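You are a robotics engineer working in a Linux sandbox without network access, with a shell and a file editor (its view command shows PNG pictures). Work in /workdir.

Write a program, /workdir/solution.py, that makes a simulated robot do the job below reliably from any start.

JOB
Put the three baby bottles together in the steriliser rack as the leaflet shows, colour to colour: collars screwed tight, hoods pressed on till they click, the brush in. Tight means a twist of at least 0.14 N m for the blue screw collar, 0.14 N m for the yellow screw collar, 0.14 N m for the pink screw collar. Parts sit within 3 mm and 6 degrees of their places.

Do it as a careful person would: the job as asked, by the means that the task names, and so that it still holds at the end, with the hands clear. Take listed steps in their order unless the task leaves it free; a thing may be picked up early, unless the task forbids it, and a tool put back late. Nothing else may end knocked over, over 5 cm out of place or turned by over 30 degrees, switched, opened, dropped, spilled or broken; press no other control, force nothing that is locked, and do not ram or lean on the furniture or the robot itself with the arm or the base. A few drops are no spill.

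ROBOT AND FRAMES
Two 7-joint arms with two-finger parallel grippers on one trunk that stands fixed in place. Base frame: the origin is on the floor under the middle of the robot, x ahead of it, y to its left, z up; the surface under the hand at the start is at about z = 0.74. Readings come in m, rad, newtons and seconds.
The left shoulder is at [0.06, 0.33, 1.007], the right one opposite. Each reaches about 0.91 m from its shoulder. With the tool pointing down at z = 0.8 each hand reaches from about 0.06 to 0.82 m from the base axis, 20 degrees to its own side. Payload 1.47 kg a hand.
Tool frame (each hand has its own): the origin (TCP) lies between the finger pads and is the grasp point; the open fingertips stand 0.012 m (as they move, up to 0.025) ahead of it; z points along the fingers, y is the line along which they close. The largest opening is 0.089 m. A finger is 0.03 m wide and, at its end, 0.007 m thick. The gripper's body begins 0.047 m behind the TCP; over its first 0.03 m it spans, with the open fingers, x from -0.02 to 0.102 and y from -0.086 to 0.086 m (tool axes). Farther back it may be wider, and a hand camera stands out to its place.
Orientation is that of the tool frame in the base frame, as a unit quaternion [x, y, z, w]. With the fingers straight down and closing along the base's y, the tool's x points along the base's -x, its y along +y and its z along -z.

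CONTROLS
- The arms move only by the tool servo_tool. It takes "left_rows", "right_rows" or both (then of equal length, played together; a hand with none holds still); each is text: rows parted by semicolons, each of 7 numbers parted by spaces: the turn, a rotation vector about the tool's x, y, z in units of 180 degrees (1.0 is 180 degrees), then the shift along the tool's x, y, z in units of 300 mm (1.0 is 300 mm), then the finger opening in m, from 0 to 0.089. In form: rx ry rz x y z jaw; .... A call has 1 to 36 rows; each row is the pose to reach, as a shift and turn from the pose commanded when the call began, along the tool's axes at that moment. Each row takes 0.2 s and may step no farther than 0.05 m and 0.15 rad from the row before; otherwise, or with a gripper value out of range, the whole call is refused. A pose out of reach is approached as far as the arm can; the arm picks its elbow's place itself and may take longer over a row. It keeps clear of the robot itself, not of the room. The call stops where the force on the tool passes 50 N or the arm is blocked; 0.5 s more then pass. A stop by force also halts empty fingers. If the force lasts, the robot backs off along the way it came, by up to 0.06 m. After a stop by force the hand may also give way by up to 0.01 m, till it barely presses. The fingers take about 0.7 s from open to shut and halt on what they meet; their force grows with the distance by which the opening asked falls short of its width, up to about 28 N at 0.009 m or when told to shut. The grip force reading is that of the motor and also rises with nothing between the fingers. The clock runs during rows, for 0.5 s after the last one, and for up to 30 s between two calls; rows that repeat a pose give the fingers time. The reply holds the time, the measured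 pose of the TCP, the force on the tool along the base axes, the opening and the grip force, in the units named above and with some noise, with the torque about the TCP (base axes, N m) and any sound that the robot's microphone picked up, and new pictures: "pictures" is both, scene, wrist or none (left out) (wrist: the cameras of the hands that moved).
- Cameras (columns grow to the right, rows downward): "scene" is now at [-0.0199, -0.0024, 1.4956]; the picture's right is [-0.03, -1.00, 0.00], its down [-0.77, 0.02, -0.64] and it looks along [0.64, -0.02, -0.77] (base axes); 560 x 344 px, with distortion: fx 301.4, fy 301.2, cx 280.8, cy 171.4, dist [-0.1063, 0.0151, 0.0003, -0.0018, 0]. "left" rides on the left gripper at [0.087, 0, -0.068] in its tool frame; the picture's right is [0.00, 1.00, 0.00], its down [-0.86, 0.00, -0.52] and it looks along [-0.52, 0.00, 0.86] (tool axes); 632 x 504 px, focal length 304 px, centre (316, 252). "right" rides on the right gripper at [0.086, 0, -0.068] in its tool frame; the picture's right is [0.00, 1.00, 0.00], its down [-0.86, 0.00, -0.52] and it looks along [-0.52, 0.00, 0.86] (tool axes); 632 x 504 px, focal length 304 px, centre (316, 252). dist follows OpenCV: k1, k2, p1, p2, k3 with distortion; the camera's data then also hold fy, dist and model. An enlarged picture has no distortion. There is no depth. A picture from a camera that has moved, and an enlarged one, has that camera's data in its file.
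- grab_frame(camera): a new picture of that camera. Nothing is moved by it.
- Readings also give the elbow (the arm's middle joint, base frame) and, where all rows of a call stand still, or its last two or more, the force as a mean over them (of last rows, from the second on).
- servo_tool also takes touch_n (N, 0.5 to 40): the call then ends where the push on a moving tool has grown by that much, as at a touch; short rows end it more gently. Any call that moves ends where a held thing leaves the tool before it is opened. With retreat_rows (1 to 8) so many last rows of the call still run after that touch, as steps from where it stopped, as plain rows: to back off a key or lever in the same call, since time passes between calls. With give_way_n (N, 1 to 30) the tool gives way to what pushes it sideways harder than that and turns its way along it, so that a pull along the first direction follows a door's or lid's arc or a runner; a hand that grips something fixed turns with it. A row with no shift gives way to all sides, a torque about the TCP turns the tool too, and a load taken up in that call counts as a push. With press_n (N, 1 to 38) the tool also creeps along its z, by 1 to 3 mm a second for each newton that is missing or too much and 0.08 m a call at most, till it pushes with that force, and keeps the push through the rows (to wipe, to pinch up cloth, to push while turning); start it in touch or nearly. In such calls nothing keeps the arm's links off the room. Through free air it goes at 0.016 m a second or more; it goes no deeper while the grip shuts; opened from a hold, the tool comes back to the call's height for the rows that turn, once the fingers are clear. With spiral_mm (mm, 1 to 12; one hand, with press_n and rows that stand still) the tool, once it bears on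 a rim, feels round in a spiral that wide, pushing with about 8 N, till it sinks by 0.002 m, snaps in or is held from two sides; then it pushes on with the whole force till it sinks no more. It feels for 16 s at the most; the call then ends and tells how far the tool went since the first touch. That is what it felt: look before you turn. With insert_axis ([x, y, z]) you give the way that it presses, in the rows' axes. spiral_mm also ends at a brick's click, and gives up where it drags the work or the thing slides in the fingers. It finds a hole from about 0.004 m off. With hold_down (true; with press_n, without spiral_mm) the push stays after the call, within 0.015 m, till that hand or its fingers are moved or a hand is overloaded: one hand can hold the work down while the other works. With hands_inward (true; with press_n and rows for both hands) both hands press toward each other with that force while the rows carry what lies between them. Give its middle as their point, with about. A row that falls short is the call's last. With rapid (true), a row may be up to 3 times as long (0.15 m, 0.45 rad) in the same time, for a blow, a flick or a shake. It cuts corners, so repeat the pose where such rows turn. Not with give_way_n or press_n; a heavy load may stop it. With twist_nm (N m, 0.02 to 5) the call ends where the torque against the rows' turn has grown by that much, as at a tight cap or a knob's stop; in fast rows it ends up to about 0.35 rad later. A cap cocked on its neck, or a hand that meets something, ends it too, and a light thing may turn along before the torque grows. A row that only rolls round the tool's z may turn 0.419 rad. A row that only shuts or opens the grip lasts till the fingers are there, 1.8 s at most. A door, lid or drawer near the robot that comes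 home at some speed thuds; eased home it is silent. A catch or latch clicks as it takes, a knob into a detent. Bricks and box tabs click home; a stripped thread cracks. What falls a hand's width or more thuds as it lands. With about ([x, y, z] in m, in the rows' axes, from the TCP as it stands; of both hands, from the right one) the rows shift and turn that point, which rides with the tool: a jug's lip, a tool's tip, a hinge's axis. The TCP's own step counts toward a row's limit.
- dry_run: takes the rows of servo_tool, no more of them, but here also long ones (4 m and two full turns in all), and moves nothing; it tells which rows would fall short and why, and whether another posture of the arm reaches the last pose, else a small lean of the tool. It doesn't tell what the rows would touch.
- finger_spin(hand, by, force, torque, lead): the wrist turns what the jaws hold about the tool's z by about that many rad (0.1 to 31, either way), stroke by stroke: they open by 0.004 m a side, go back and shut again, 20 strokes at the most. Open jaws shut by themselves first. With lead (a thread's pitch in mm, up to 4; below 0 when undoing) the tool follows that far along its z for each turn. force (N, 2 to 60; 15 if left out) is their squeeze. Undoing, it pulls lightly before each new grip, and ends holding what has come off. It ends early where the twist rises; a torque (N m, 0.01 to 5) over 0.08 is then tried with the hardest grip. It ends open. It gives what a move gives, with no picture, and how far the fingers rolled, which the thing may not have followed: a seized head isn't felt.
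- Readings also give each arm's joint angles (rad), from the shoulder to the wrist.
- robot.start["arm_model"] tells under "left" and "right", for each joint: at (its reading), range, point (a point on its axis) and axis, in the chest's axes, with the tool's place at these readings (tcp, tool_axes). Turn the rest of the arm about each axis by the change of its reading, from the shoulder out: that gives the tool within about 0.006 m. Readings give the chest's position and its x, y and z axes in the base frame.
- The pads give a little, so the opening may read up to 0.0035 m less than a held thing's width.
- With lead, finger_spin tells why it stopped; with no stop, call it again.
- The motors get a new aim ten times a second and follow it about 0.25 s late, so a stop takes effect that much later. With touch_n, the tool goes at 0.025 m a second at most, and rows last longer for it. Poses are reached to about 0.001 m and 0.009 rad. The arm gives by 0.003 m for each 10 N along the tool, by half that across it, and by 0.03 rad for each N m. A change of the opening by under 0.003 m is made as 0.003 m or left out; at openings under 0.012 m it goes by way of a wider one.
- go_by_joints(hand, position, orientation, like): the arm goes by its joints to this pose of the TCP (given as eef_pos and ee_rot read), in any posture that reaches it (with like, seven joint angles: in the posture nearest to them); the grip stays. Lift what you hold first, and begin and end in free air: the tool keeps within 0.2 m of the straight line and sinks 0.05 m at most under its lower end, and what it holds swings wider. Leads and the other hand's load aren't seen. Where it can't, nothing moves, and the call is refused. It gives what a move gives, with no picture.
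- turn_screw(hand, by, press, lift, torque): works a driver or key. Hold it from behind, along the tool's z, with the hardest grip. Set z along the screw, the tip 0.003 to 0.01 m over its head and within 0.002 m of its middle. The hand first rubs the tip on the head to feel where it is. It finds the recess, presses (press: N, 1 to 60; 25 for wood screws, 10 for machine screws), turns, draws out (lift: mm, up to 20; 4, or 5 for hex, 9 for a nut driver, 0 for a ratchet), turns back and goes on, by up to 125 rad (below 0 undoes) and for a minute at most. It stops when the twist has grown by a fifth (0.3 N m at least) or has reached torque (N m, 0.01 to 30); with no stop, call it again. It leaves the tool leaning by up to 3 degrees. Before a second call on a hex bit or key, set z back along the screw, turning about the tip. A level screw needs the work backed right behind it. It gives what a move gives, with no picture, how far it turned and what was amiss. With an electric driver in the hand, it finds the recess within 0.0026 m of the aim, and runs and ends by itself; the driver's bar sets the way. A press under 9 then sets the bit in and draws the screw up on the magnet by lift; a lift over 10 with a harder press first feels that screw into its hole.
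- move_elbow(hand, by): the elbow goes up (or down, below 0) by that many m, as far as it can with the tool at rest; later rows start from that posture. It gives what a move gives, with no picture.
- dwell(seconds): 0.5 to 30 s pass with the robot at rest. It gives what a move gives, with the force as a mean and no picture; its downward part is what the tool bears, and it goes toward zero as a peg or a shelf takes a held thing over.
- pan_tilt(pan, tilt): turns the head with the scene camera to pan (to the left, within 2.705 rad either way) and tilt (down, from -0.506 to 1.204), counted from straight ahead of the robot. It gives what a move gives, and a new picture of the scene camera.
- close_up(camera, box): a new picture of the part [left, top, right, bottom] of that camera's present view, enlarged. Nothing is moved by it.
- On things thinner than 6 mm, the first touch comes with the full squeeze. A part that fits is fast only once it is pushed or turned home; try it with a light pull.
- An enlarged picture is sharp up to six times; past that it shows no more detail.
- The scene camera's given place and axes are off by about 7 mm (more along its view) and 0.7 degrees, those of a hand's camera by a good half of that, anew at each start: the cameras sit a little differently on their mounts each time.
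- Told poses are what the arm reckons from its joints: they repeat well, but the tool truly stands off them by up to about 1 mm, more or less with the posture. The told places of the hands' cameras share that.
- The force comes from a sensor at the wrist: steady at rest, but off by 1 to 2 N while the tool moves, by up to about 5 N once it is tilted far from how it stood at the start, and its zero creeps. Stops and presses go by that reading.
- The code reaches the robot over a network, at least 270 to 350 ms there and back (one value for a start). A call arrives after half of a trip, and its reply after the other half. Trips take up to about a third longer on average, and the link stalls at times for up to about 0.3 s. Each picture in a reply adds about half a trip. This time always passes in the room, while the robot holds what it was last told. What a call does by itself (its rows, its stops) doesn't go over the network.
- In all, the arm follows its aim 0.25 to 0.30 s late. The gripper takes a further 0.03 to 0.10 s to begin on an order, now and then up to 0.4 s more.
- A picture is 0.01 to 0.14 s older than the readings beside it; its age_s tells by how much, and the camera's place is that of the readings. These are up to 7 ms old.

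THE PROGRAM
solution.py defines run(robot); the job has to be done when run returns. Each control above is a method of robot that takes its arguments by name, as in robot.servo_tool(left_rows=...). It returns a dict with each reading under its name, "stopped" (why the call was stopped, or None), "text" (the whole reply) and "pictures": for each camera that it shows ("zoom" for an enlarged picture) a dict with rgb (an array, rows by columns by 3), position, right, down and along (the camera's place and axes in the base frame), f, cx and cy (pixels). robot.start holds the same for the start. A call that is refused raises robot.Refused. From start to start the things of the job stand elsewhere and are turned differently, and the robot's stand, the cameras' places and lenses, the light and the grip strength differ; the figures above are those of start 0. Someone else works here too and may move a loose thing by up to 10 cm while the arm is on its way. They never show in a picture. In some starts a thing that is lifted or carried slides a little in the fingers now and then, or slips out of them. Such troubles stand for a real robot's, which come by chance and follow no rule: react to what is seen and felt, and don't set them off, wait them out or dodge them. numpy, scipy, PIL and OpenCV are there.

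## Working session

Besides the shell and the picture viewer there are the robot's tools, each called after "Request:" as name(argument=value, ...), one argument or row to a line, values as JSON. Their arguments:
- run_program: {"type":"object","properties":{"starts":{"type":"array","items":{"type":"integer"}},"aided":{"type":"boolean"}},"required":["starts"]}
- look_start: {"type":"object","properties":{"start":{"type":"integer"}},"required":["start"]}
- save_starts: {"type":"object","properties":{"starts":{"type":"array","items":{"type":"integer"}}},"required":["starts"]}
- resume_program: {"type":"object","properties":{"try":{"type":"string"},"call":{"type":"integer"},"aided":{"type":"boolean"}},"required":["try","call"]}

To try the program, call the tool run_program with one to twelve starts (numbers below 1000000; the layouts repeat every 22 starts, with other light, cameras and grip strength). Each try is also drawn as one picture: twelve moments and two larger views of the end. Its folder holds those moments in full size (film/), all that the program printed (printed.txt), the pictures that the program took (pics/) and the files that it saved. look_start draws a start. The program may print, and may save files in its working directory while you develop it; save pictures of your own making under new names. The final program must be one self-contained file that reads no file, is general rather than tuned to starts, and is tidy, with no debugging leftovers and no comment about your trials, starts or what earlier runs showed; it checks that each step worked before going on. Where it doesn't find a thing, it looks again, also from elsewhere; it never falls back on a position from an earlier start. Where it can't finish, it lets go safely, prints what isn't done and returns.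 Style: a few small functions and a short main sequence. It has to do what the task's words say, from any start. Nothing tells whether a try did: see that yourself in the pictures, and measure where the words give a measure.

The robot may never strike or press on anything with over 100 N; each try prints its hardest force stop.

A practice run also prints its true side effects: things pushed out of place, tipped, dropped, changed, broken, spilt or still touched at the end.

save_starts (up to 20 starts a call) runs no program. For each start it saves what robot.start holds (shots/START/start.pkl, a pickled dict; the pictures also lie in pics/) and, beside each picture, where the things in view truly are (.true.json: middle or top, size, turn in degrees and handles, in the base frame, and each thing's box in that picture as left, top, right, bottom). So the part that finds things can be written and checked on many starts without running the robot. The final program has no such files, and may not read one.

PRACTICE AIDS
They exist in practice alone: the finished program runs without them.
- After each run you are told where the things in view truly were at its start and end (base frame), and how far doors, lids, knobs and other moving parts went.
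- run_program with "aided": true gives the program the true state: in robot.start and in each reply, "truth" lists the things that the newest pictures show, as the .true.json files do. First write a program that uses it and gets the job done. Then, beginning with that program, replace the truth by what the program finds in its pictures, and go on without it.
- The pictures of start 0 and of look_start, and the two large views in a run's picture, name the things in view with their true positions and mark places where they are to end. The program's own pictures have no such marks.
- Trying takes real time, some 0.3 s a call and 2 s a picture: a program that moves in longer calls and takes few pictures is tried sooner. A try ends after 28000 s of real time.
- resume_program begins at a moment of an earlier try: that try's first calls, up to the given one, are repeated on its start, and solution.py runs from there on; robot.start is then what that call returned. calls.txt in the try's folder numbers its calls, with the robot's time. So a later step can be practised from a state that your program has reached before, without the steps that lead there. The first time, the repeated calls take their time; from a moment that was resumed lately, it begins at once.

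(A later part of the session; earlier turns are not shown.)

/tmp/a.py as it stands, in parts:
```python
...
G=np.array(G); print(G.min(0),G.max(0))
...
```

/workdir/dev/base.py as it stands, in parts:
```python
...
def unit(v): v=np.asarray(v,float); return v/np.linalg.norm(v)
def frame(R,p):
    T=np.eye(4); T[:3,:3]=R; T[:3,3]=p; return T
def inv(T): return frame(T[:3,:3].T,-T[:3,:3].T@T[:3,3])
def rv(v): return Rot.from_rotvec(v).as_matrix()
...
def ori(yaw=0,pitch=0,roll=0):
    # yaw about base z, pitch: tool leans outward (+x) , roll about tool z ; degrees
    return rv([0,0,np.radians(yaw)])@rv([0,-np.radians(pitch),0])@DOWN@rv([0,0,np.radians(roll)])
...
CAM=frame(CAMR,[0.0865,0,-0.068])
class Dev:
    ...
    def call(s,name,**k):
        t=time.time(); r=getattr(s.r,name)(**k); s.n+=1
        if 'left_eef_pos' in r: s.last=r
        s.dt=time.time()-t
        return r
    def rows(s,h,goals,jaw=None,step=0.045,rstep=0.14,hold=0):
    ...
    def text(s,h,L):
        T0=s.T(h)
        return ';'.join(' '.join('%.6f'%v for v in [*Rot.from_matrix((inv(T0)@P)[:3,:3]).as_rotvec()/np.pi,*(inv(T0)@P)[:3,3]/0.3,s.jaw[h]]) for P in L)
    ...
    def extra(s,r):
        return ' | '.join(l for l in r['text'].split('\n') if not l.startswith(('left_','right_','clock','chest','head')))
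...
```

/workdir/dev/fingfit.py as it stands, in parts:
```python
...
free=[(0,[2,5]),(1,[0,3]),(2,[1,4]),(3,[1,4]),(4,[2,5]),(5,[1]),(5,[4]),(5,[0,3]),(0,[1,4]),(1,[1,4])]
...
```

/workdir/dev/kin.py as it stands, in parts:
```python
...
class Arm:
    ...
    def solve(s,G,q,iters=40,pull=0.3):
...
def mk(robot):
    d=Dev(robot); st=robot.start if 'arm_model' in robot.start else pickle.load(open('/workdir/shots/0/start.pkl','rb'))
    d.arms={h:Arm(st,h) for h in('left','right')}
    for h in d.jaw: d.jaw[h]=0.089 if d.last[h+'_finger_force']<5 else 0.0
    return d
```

View /workdir/v.png

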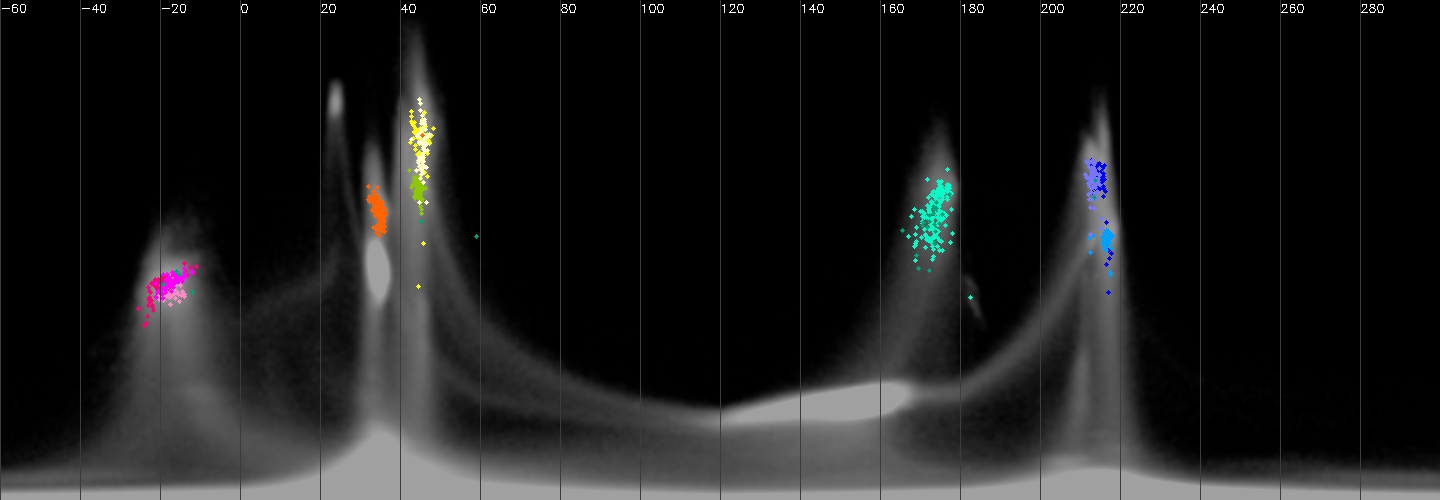

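```bash
cd /workdir/dev; cat > vis.py <<'EOF'
import itertools
import cv2
from scipy.ndimage import map_coordinates
from scipy.optimize import least_squares
UP = np.array([0., 0., 1.])
def carry(T, X): return X @ T[:3, :3].T + T[:3, 3]
def upright(axis, p):
    """A frame at p whose z is the given axis."""
    z = unit(axis); x = unit(np.cross([0, 1, 0] if abs(z[1]) < 0.9 else [1, 0, 0], z))
    return frame(np.array([x, np.cross(z, x), z]).T, p)
HUES = {'pink': (-38, 2, .25), 'orange': (27, 39.5, .36), 'yellow': (39.5, 60, .38), 'teal': (160, 192, .36), 'blue': (198, 230, .32)}
class Shape:
    """A solid of revolution; outline: (height, radius) in mm, a third number 0 where the stretch that starts there is not coloured."""
    def __init__(s, outline):
        pts, col = [], []
        for a, b in zip(outline, outline[1:]):
            n = int(np.ceil(np.hypot(b[0] - a[0], b[1] - a[1]) / 6))
            pts += list(np.linspace(a[:2], b[:2], n, endpoint=False)); col += [len(a) == 2] * n
        s.zr = np.array(pts + [outline[-1][:2]]) / 1000; s.coloured = np.array(col)
        s.height, s.radius = s.zr.max(0)
        t = np.arange(40) * np.pi / 20
        ring = lambda zr, t: np.stack([zr[:, 1:] * np.cos(t), zr[:, 1:] * np.sin(t), zr[:, :1] + 0 * t], -1)
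        s.V = ring(s.zr, t); s.mid = ring((s.zr[1:] + s.zr[:-1]) / 2, t + np.pi / 40)
        s.normal = ring(np.diff(s.zr, axis=0)[:, ::-1] * [-1, 1], t + np.pi / 40)
OUT = {
 'bottle': [(0,0,0),(0,26,0),(2,27.5),(27,27.5,0),(65,27.5),(84,27.5,0),(96,20,0),(112,20,0),(112,17,0)],
 'collar': [(0,21),(0,26),(20,26),(23,25),(23,21.5),(29,21.5),(29,15.5),(21,15.5),(21,21),(0,21)],
 'hood': [(0,0),(0,24.5),(26,24.5),(39,17.5),(43,9),(43,0)],
 'vent': [(0,0),(0,2.5),(3,4),(46,4),(54,17),(58,17),(58,20.3),(62,20.3),(62,8.5),(73.5,8.5),(75,7),(75,0)],
 'teat': [(0,0),(0,19),(1.5,20),(3,19),(3,14.5),(14,14.5),(20,13.5),(25,10.5),(29,5.5),(39,5.5),(42,3),(42,0)],
 'brush': [(0,0),(0,14),(15,14),(26,8,0),(76,8,0),(76,11,0),(112,11,0),(112,0,0)],
 'ring': [(0,28.5),(0,32),(30,32),(30,28.5),(0,28.5)],
}
SHAPES = {k: Shape(v) for k, v in OUT.items()}
FINGER_EDGES = np.array([[10,0,10.53,-10,0,10.53],[-14.22,-.12,5,-14.22,-.12,-18],[16,6.72,7,16,6.72,0],[9,12.89,-3,9,12.89,-18],[14,6,11.41,14,2.5,11.41]]) / 1000
def tip(w): return np.sqrt(0.055 ** 2 - (w / 2 - 0.009) ** 2) - 0.030
def gripper_boxes(w):
    t = tip(w); y = w / 2; out = []
    knuckle = 0.049 + 0.037 * (w / 0.089) ** 0.8
    side = [[-.016, y, t - .042, .016, y + .007, t], [-.009, y, t - .042, .009, y + .013, t - .008], [-.017, max(0, y - .008), -.05, .017, y + .019, t - .038],
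            [-.009, y, -.085, .009, knuckle, t - .05]]
    for b in side: out += [b, [b[0], -b[4], b[2], b[3], -b[1], b[5]]]
    out += [[-.024, -.052, -.08, .024, .052, -.047], [-.037, -.052, -.19, .037, .052, -.08], [-.056, -.018, -.12, 0, .018, -.08],
            [.069, -.015, -.103, .109, .015, -.061], [.03, -.008, -.125, .075, .008, -.088]]
    return np.array(out).reshape(-1, 2, 3)
def sample(img, u):
    return cv2.remap(img, (u[..., 0] - .5).astype(np.float32), (u[..., 1] - .5).astype(np.float32), cv2.INTER_LINEAR, borderMode=cv2.BORDER_CONSTANT)
def white_gains(rgb):
    px = rgb[::4, ::4].reshape(-1, 3) + 1.
    px = px[(px.min(1) > 70) & (px.max(1) < 250)]; c = np.log(px[:, [0, 2]] / px[:, [1]]); m = np.array([0.03, -0.06])
    for r in (.25, .12, .06, .04): m = np.median(c[np.abs(c - m).max(1) < r], 0)
    return np.exp(-np.array([m[0], 0, m[1]])).astype(np.float32)
def peak(gain, s):
    """Where along each line the gain peaks, to a fraction of a pixel."""
    w = np.maximum(gain - gain.max(1, keepdims=True) / 2, 0) * (np.abs(s - s[gain.argmax(1), None]) < 1.6) + 1e-9
    return (w * s).sum(1) / w.sum(1)
def find_mount(pic, width):
    """The camera's true place on the gripper, from the outline of the open fingers."""
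    t = np.linspace(0, 1, 12)[:, None, None]
    X = (FINGER_EDGES[:, :3] * (1 - t) + FINGER_EDGES[:, 3:] * t).reshape(-1, 3) + [0, width / 2, 0]
    D = np.tile(FINGER_EDGES[:, 3:] - FINGER_EDGES[:, :3], (12, 1)); inner = np.array([.003, width / 2 + .005, -.006]) + 0 * X
    X, D, inner = (np.vstack([A, A * [1, -1, 1]]) for A in (X, D, inner))
    def pixel(X, x):
        q = (X - CAM[:3, 3] - x[:3]) @ (CAM[:3, :3] @ rv(x[3:]))
        return q[..., :2] / q[..., 2:] * pic['f'] + [pic['cx'], pic['cy']]
    x = np.zeros(6); grey = pic['rgb'].max(2).astype(np.float32)
    u = pixel(X, x); n = (pixel(X + D * .01, x) - u)[:, ::-1] * [1, -1]
    n *= (np.sign(((u - pixel(inner, x)) * n).sum(1)) / np.linalg.norm(n, axis=1))[:, None]
    grid = np.array(list(itertools.product(np.arange(-.011, .0111, .001), repeat=3)))
    dark = cv2.GaussianBlur(np.clip(grey, 35, 75), (0, 0), 2); U = pixel(X - grid[:, None], x)
    x[:3] = grid[(sample(dark, U + 3 * n) - sample(dark, U - 3 * n)).mean(1).argmax()]
    for reach in (6, 4, 4):
        u = pixel(X, x); s = np.arange(-reach, reach + .01, .25); P = sample(grey, u[:, None] + n[:, None] * s[:, None])
        rise = np.maximum(P[:, 6:] - P[:, :-6], 0) * (P[:, :-6] < 70); E = u + n * peak(rise, s[3:-3])[:, None]; ok = rise.max(1) > 15
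        x = least_squares(lambda x: np.r_[((pixel(X, x) - E) * n).sum(1) * ok / .4, x / .004], x, loss='soft_l1', x_scale=.001).x
    good = np.mean(ok & (np.abs(((pixel(X, x) - E) * n).sum(1)) < .7))
    return frame(CAM[:3, :3] @ rv(x[3:]), CAM[:3, 3] + x[:3]), good
class View:
    def __init__(s, pic, tool, width, mount, gains):
        told = np.array([pic['right'], pic['down'], pic['along']]).T
        s.tool = frame(Rot.from_matrix(told @ CAM[:3, :3].T).as_matrix(), tool[:3, 3])
        s.C = s.tool @ mount; s.f, s.c = pic['f'], np.array([pic['cx'], pic['cy']])
        s.rgb = cv2.GaussianBlur(pic['rgb'].astype(np.float32), (0, 0), 0.7) * gains / 255
        h, sat, val = cv2.split(cv2.cvtColor(s.rgb, cv2.COLOR_RGB2HSV)); h = (h + 60) % 360 - 60
        s.free = np.ones(h.shape, np.uint8); s.free[[0, -1]] = s.free[:, [0, -1]] = 0
        for box in gripper_boxes(width)[:10]:
            q = carry(inv(mount), np.array(list(itertools.product(*box.T))))
            cv2.fillConvexPoly(s.free, cv2.convexHull((q[:, :2] / np.maximum(q[:, 2:], .008) * s.f + s.c).astype(np.int32)), 0)
        s.free = cv2.erode(s.free, np.ones((5, 5), np.uint8)).astype(np.float32)
        s.mask = {k: ((h > a) & (h <= b) & (sat > m) & (val > .06)).astype(np.float32) * s.free for k, (a, b, m) in HUES.items()}
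    def pixel(s, X):
        q = (X - s.C[:3, 3]) @ s.C[:3, :3]
        return q[..., :2] / np.maximum(q[..., 2:], .01) * s.f + s.c
def outline(shape, T, view):
    """Points of the coloured part's outline in this view, their outward normals, and its drawn mask with that mask's corner."""
    eye = carry(inv(T), view.C[:3, 3]); V = carry(T, shape.V); U = view.pixel(V)
    front = (((eye - shape.mid) * shape.normal).sum(-1) > 0) & shape.coloured[:, None]
    size = np.array(view.free.shape[::-1]); lo = np.clip(U.min((0, 1)) - 4, 0, size).astype(int); hi = np.clip(U.max((0, 1)) + 5, 0, size).astype(int)
    if (hi - lo).min() < 6 or (T[:3, 3] - view.C[:3, 3]) @ view.C[:3, 2] < .02: return None
    mask = np.zeros((hi - lo)[::-1], np.uint8); P = ((U - lo - .5) * 16).astype(np.int32); Q = np.roll(P, -1, 1)
    for quad in np.stack([P[:-1], Q[:-1], Q[1:], P[1:]], 2)[front]: cv2.fillConvexPoly(mask, quad, 1, 8, 4)
    rims = np.diff(front, axis=0, prepend=False, append=False); limbs = front != np.roll(front, 1, 1)
    A = np.vstack([V[rims], V[:-1][limbs]]); B = np.vstack([np.roll(V, -1, 1)[rims], V[1:][limbs]])
    if not len(A): return None
    X = (A + B) / 2; u = view.pixel(X); n = (view.pixel(B) - view.pixel(A))[:, ::-1] * [1, -1]; length = np.linalg.norm(n, axis=1) + 1e-9; n /= length[:, None]
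    side = sample(mask.astype(np.float32), u[:, None] - lo + n[:, None] * np.array([[-1.8], [1.8]])) @ [1, -1]
    keep = (np.abs(side) > .7) & (length > .3)
    return X[keep], n[keep] * np.sign(side[keep, None]), length[keep], mask, lo
def edges(shape, colour, T, view, reach):
    """For the outline's points in plain sight: how far outward the colour's edge lies, in pixels, and whether one was found."""
    o = outline(shape, T, view)
    if o is None or not len(o[0]): return None
    X, n, length = o[:3]; u = view.pixel(X)
    depth = np.linalg.norm(T[:3, 3] - view.C[:3, 3]); r = max(3., reach * view.f / depth)
    s = np.arange(-r - 2, r + 2.01, .5); L = u[:, None] + n[:, None] * s[:, None]
    M = sample(view.mask[colour], L); C = sample(view.rgb, L); F = sample(view.free, L); s = s[4:-4]
    gain = np.linalg.norm(C[:, 5:-3] - C[:, 3:-5], axis=2) * np.maximum(M[:, :-8] - M[:, 8:], 0) * (F[:, 8:] > .99) / (1 + (s / r) ** 2)
    clear = sample(view.free, u[:, None] + n[:, None] * np.array([[-3], [3]])).min(1) > .99
    return X[clear], n[clear], length[clear] * depth / view.f, peak(gain, s)[clear], (gain.max(1) > .012)[clear], view.f / depth
def fit(shape, colour, T, views, reaches=(.008, .005, .003, .002, .0015), prior=(.01, .01, .01, .3, .3)):
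    T = T.copy(); info = np.diag(1 / np.square(prior)); total = np.zeros(5)
    for reach in reaches:
        c = carry(T, np.array([0, 0, shape.height / 2])); rows = []
        for v in views:
            e = edges(shape, colour, T, v, reach)
            if e is None: continue
            X, n, length, d, found, scale = e
            steps = np.stack([np.broadcast_to(a, X.shape) for a in np.eye(3)] + [np.cross(T[:3, k], X - c) for k in (0, 1)], 1)
            J = ((v.pixel(X[:, None] + steps * 1e-4) - v.pixel(X)[:, None]) * n[:, None]).sum(-1) / 1e-4 / scale
            rows.append(np.c_[J, d / scale, length * found / .004, np.full(len(d), max(.0003, .5 / scale))])
        if not rows: break
        A = np.vstack(rows); J, d, w, sigma = A[:, :5], A[:, 5], A[:, 6], A[:, 7]; x = np.zeros(5)
        for k in (1, .5, .25):
            W = w / sigma ** 2 / (1 + ((d - J @ x) / np.maximum(sigma, reach * k)) ** 2) ** 2
            x = np.linalg.solve(J.T * W @ J + info, J.T * W @ d - info @ total)
        total += x; R = rv(T[:3, :2] @ x[3:]); T = frame(R @ T[:3, :3], c + x[:3] + R @ (T[:3, 3] - c))
    return T
def agreement(shape, colour, T, views):
    """The share of the visible outline that lies on an edge of the colour, and that outline's length."""
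    hit = seen = 0
    for v in views:
        e = edges(shape, colour, T, v, .002)
        if e is not None:
            seen += e[2].sum(); hit += (e[2] * e[4] / (1 + (e[3] / max(1., .0007 * e[5])) ** 4)).sum()
    return hit / (seen + .02), seen
EOF
cat > dbg.py <<'EOF'
import json
def load_log(path,mounts=None,cal=None):
    L=pickle.load(open(path,'rb')); V={}; M={}; G={}
    st=pickle.load(open('/workdir/shots/%s/start.pkl'%path.split('start')[1].split('/')[0],'rb'))
    for h in('left','right'): M[h],g=find_mount(st['pictures'][h],st[h+'_grip_width']); G[h]=white_gains(st['pictures'][h]['rgb'])
    for p in L:
        h=p['hand']; s=p['state']
        if h=='scene': continue
        V[p['name']]=View(p,frame(Rot.from_quat(s[h+'_ee_rot']).as_matrix(),s[h+'_eef_pos']),s[h+'_grip_width'],M[h],G[h]); V[p['name']].state=s; V[p['name']].raw=p
    return V
def start_views(s):
    st=pickle.load(open(f'/workdir/shots/{s}/start.pkl','rb')); out=[]
    for h in('left','right'):
        p=st['pictures'][h]; M,g=find_mount(p,st[h+'_grip_width'])
        out.append(View(p,frame(Rot.from_quat(st[h+'_ee_rot']).as_matrix(),st[h+'_eef_pos']),st[h+'_grip_width'],M,white_gains(p['rgb']))); out[-1].good=g
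    return out
def truth(s):
    th={}
    for c in ('scene','left','right'):
        for t in json.load(open(f'/workdir/shots/{s%22}/pics/000_{c}.true.json'))['things']: th[(t['name'],tuple(t['centre']))]=t
    return list(th.values())
def draw(view,items,k=1,rings=False,gamma=0.8):
    im=(255*np.clip(view.rgb,0,1)**gamma*(0.6+0.4*view.free[...,None])).astype(np.uint8); im=cv2.resize(im,None,fx=k,fy=k,interpolation=cv2.INTER_CUBIC)
    for shape,T in items:
        if rings:
            V=carry(T,shape.V); e=carry(inv(T),view.C[:3,3]); a=np.arctan2(e[1],e[0])
            for sg in(1,-1):
                t=a+sg*np.arccos(np.clip(shape.zr[:,1]/np.hypot(*e[:2]),0,1)); P=view.pixel(carry(T,np.c_[shape.zr[:,1]*np.cos(t),shape.zr[:,1]*np.sin(t),shape.zr[:,0]]))
                cv2.polylines(im,[((P*k-.5)*16).astype(np.int32)],False,(255,255,255),1,cv2.LINE_AA,4)
        o=outline(shape,T,view)
        if o is None: continue
        for u in view.pixel(o[0]): cv2.circle(im,tuple(((u*k-.5)*16).astype(int)),14,(255,0,0),-1,cv2.LINE_AA,4)
    return im
def sheet(ims,cols,name='/workdir/v.png',scale=1):
    h=max(i.shape[0] for i in ims); w=max(i.shape[1] for i in ims); M=np.zeros((h*((len(ims)+cols-1)//cols),w*cols,3),np.uint8)
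    for k,i in enumerate(ims): M[h*(k//cols):h*(k//cols)+i.shape[0],w*(k%cols):w*(k%cols)+i.shape[1]]=i
    if scale!=1: M=cv2.resize(M,None,fx=scale,fy=scale,interpolation=cv2.INTER_AREA)
    Image.fromarray(M).save(name)
def show(T): return f"{T[:3,3]} axis {T[:3,2]} tilt {np.degrees(np.arccos(np.clip(T[2,2],-1,1))):.1f}"
EOF
cat > py <<'EOF'
#!/bin/bash
cd /workdir; cat dev/base.py dev/kin.py dev/vis.py dev/dbg.py - > /tmp/run_$$.py; python3 /tmp/run_$$.py; rm /tmp/run_$$.py
EOF
chmod +x py; ./py <<'EOF'
V=load_log('runs/004_start0/log.pkl')
for n,v in V.items(): print(n,white_gains(v.raw['rgb']),end='; ')
print()
for c,y in(('pink',-0.037),('yellow',0.053),('blue',0.143)):
    T0=upright(UP,[0.545,y,0.758])
    t=time.time(); vs=[V[f'r{k}'] for k in range(7)]; T=fit(SHAPES['ring'],c,T0,vs,(.015,.01,.005,.003,.002,.002)); print(c,show(T),agreement(SHAPES['ring'],c,T,vs),time.time()-t)
    if c=='yellow':
        for k in range(7): print('  ',k,show(fit(SHAPES['ring'],c,T,[V[f'rz{k}']],(.003,.002,.002))))
        Ty=T
vs=[V[f'r{k}'] for k in range(7)]
for k,c,p in(('vent','teal',[.448,.022,.74]),('collar','blue',[.462,-.157,.752]),('hood','blue',[.679,.161,.752]),('bottle','yellow',[.667,.245,.752]),('brush','teal',[.643,-.157,.752]),('hood','yellow',[.602,-.222,.752])):
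    T=fit(SHAPES[k],c,upright(UP,p),vs); print(k,p,show(T),agreement(SHAPES[k],c,T,vs))
W=load_log('runs/005_start7/log.pkl'); X=load_log('runs/007_start7/log.pkl'); Y=load_log('runs/007_start0/log.pkl')
ims=[]
def hold(v,h,dz): 
    s=v.state; T=frame(Rot.from_quat(s[h+'_ee_rot']).as_matrix(),s[h+'_eef_pos']); return upright(-T[:3,2],T[:3,3]+T[:3,2]*dz)
for k,c,v,h,dz in(('collar','blue',W['collar_side'],'right',.0225),('hood','yellow',W['hood_side'],'right',.0249),('vent','teal',W['vent_side'],'right',.0827),('teat','orange',X['teat_side'],'left',.0445)):
    T0=hold(v,h,dz); T=fit(SHAPES[k],c,T0,[v],prior=(.002,.0002,.002,.01,.01)); print(k,T[:3,3]-T0[:3,3]); ims.append(draw(v,[(SHAPES[k],T)],rings=True)[::-1,::-1])
for k,c,v,p in(('bottle','pink',Y['bp'],[.757,-.279,.752]),('brush','teal',Y['br'],[.643,-.157,.752])):
    T0=upright(UP,p); T=fit(SHAPES[k],c,T0,[v],prior=(.0002,.001,.0001,.001,.001)); print(k,T[:3,3]-T0[:3,3]); ims.append(draw(v,[(SHAPES[k],T)],rings=True)[::-1,::-1])
sheet(ims,3)
EOF
```

```text
r0 [0.9529 1.     1.0828]; rz0 [1.1556 1.     1.184 ]; r1 [0.9581 1.     1.0663]; rz1 [1.1528 1.     1.1597]; r2 [0.9581 1.     1.0685]; rz2 [1.1667 1.     1.1711]; r3 [0.9561 1.     1.0703]; rz3 [1.1624 1.     1.1765]; r4 [0.957  1.     1.0705]; rz4 [1.1579 1.     1.1754]; r5 [0.957  1.     1.0675]; rz5 [0.9581 1.     1.0674]; r6 [0.9476 1.     1.0915]; rz6 [0.9487 1.     1.102 ]; 
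pink [ 0.5435 -0.0426  0.7562] axis [-0.0163  0.0112  0.9998] tilt 1.1 (np.float64(0.7871166602870433), np.float64(2.832479267936367)) 0.05218386650085449
yellow [0.5438 0.0532 0.7553] axis [-0.0293 -0.0065  0.9996] tilt 1.7 (np.float64(0.7329144272380195), np.float64(2.6219217146669695)) 0.05295157432556152
   0 [0.5446 0.0527 0.7555] axis [-0.0383  0.0023  0.9993] tilt 2.2
   1 [0.5437 0.0536 0.7562] axis [-0.0649 -0.0218  0.9977] tilt 3.9
   2 [0.543  0.0544 0.7546] axis [-0.0186 -0.0293  0.9994] tilt 2.0
   3 [0.5433 0.0541 0.7549] axis [-0.0108 -0.0362  0.9993] tilt 2.2
   4 [0.5441 0.0516 0.7543] axis [-0.0163  0.0294  0.9994] tilt 1.9
   5 [0.5428 0.0517 0.7542] axis [-0.0061  0.0355  0.9994] tilt 2.1
   6 [0.5511 0.0533 0.7501] axis [-0.0427  0.0003  0.9991] tilt 2.4
blue [0.5431 0.1489 0.7559] axis [-0.018  -0.0209  0.9996] tilt 1.6 (np.float64(0.7343402991739462), np.float64(2.84770752761366)) 0.05049276351928711
vent [0.448, 0.022, 0.74] [0.4487 0.0227 0.7386] axis [-0.0189 -0.0147  0.9997] tilt 1.4 (np.float64(0.6770428047384971), np.float64(1.4171926452829169))
collar [0.462, -0.157, 0.752] [ 0.4623 -0.159   0.7497] axis [-0.0282  0.0239  0.9993] tilt 2.1 (np.float64(0.7316793139168009), np.float64(1.30694259884445))
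hood [0.679, 0.161, 0.752] [0.679  0.1617 0.7496] axis [0.0219 0.0017 0.9998] tilt 1.3 (np.float64(0.8266238412173931), np.float64(1.34793658558932))
bottle [0.667, 0.245, 0.752] [0.668  0.2464 0.7513] axis [-0.0157 -0.0103  0.9998] tilt 1.1 (np.float64(0.8636074098308857), np.float64(1.9104986009869316))
brush [0.643, -0.157, 0.752] [ 0.6449 -0.1592  0.7494] axis [-0.0378  0.0422  0.9984] tilt 3.2 (np.float64(0.7542911060297671), np.float64(0.9344110569956223))
hood [0.602, -0.222, 0.752] [ 0.6012 -0.2239  0.7492] axis [0.0783 0.0092 0.9969] tilt 4.5 (np.float64(0.8088270879101024), np.float64(0.9398542660397149))
collar [-0.0038 -0.0001  0.0013]
hood [ 0.0011 -0.      0.0011]
vent [0.0011 0.0003 0.0007]
teat [-0.0026 -0.      0.0006]
bottle [-0.      0.0003 -0.0004]
brush [-0.0002  0.0003 -0.0001]
```

View /workdir/v.png

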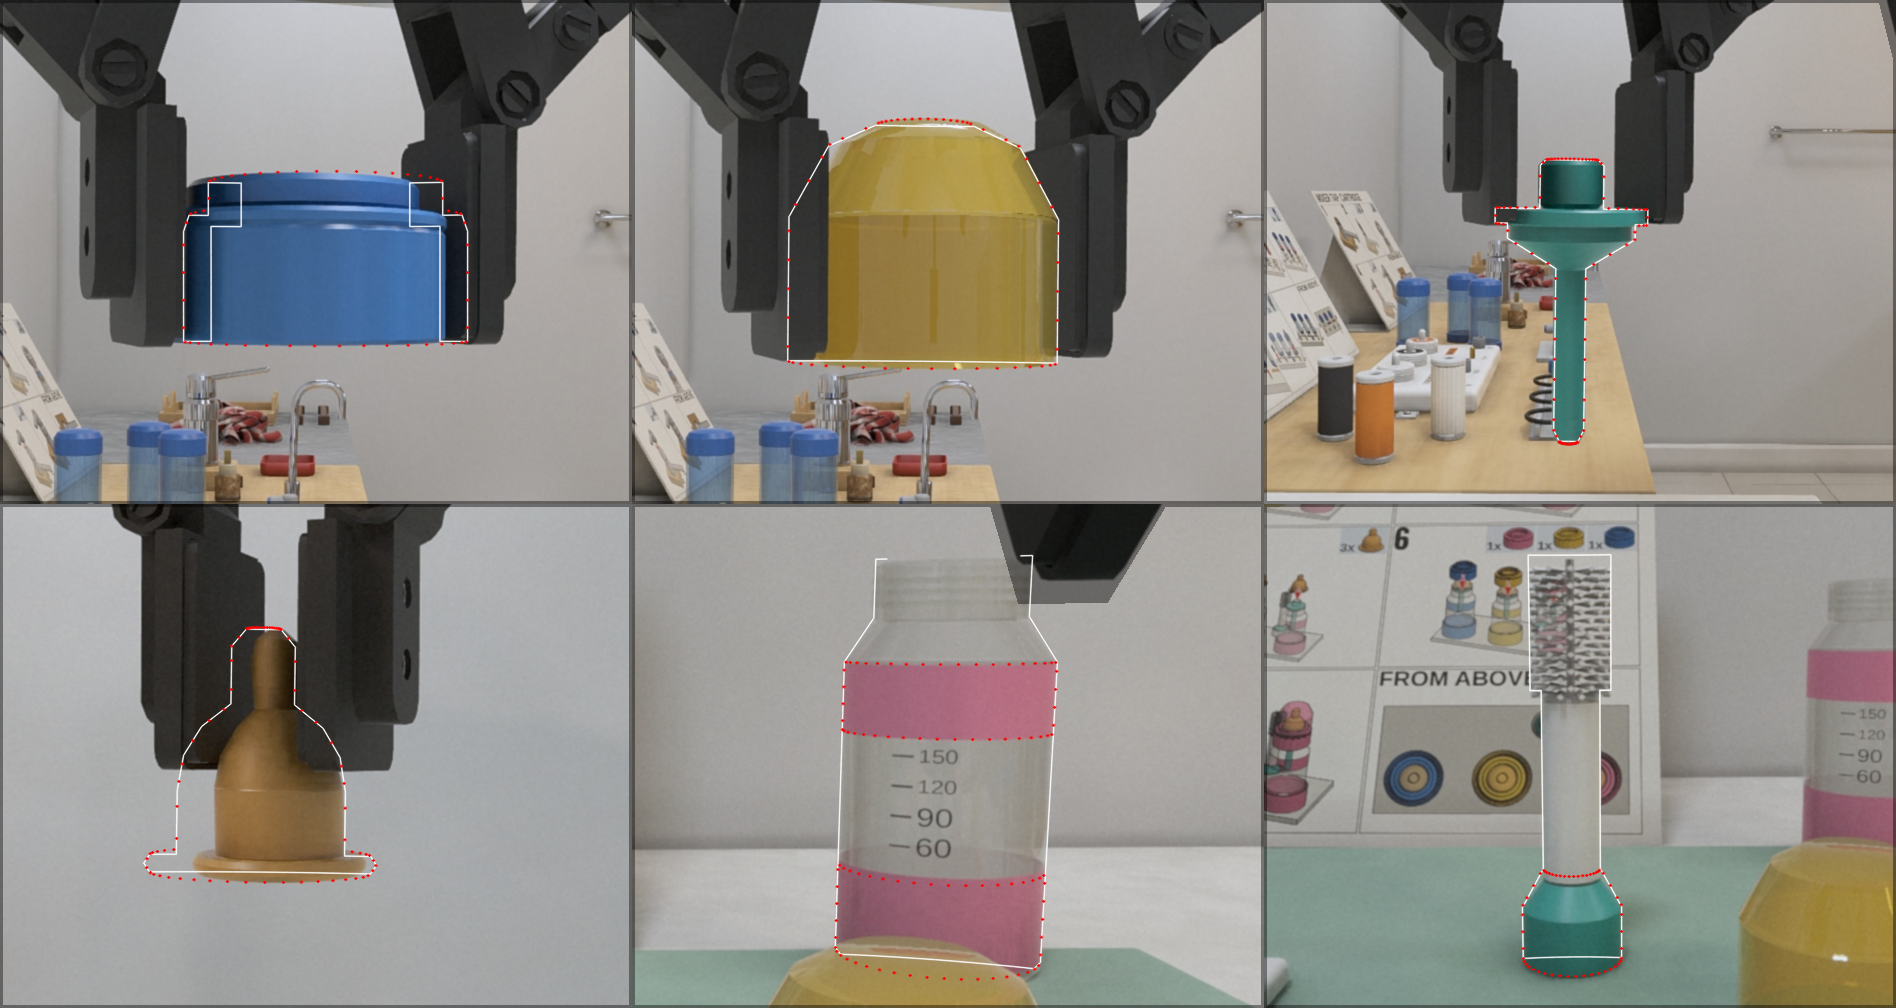

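```bash
cd /workdir/dev; cat > e4.py <<'EOF'
def both(d,GL,GR,name):
    L=d.rows('left',[GL]); R=d.rows('right',[GR]); n=max(len(L),len(R))+1
    L+=[GL]*(n-len(L)); R+=[GR]*(n-len(R))
    r=d.call('servo_tool',left_rows=d.text('left',L),right_rows=d.text('right',R),pictures='wrist')
    if r['stopped'] or 'reach' in r['text']: print(name,r['stopped'],d.extra(r))
    for h in('left','right'):
        p=dict(r['pictures'][h]); p['name']=name+h[0]; p['hand']=h; p['state']={k:v for k,v in r.items() if k not in('pictures','text')}; d.log.append(p)
    return r
def run(robot):
    d=mk(robot)
    both(d,frame(ori(90),[0.55,0.24,1.03]),frame(ori(-90),[0.55,-0.14,1.03]),'a')
    both(d,frame(ori(0,30,-179),[0.62,0.45,1.0]),frame(ori(0,30,179),[0.58,-0.06,1.0]),'b')
    both(d,frame(ori(0,30,180),[0.60,0.18,1.0]),frame(ori(0,30,180),[0.63,-0.34,1.0]),'c')
    r=both(d,frame(ori(0,10,180),[0.46,0.36,1.0]),frame(ori(0,10,180),[0.46,-0.24,1.0]),'d')
    pickle.dump(d.log,open('log.pkl','wb')); print(r['left_joint angles'],r['right_joint angles'],time.time()-d.t0)
EOF
cat base.py kin.py e4.py > ../solution.py
```

```text
(no output)
```

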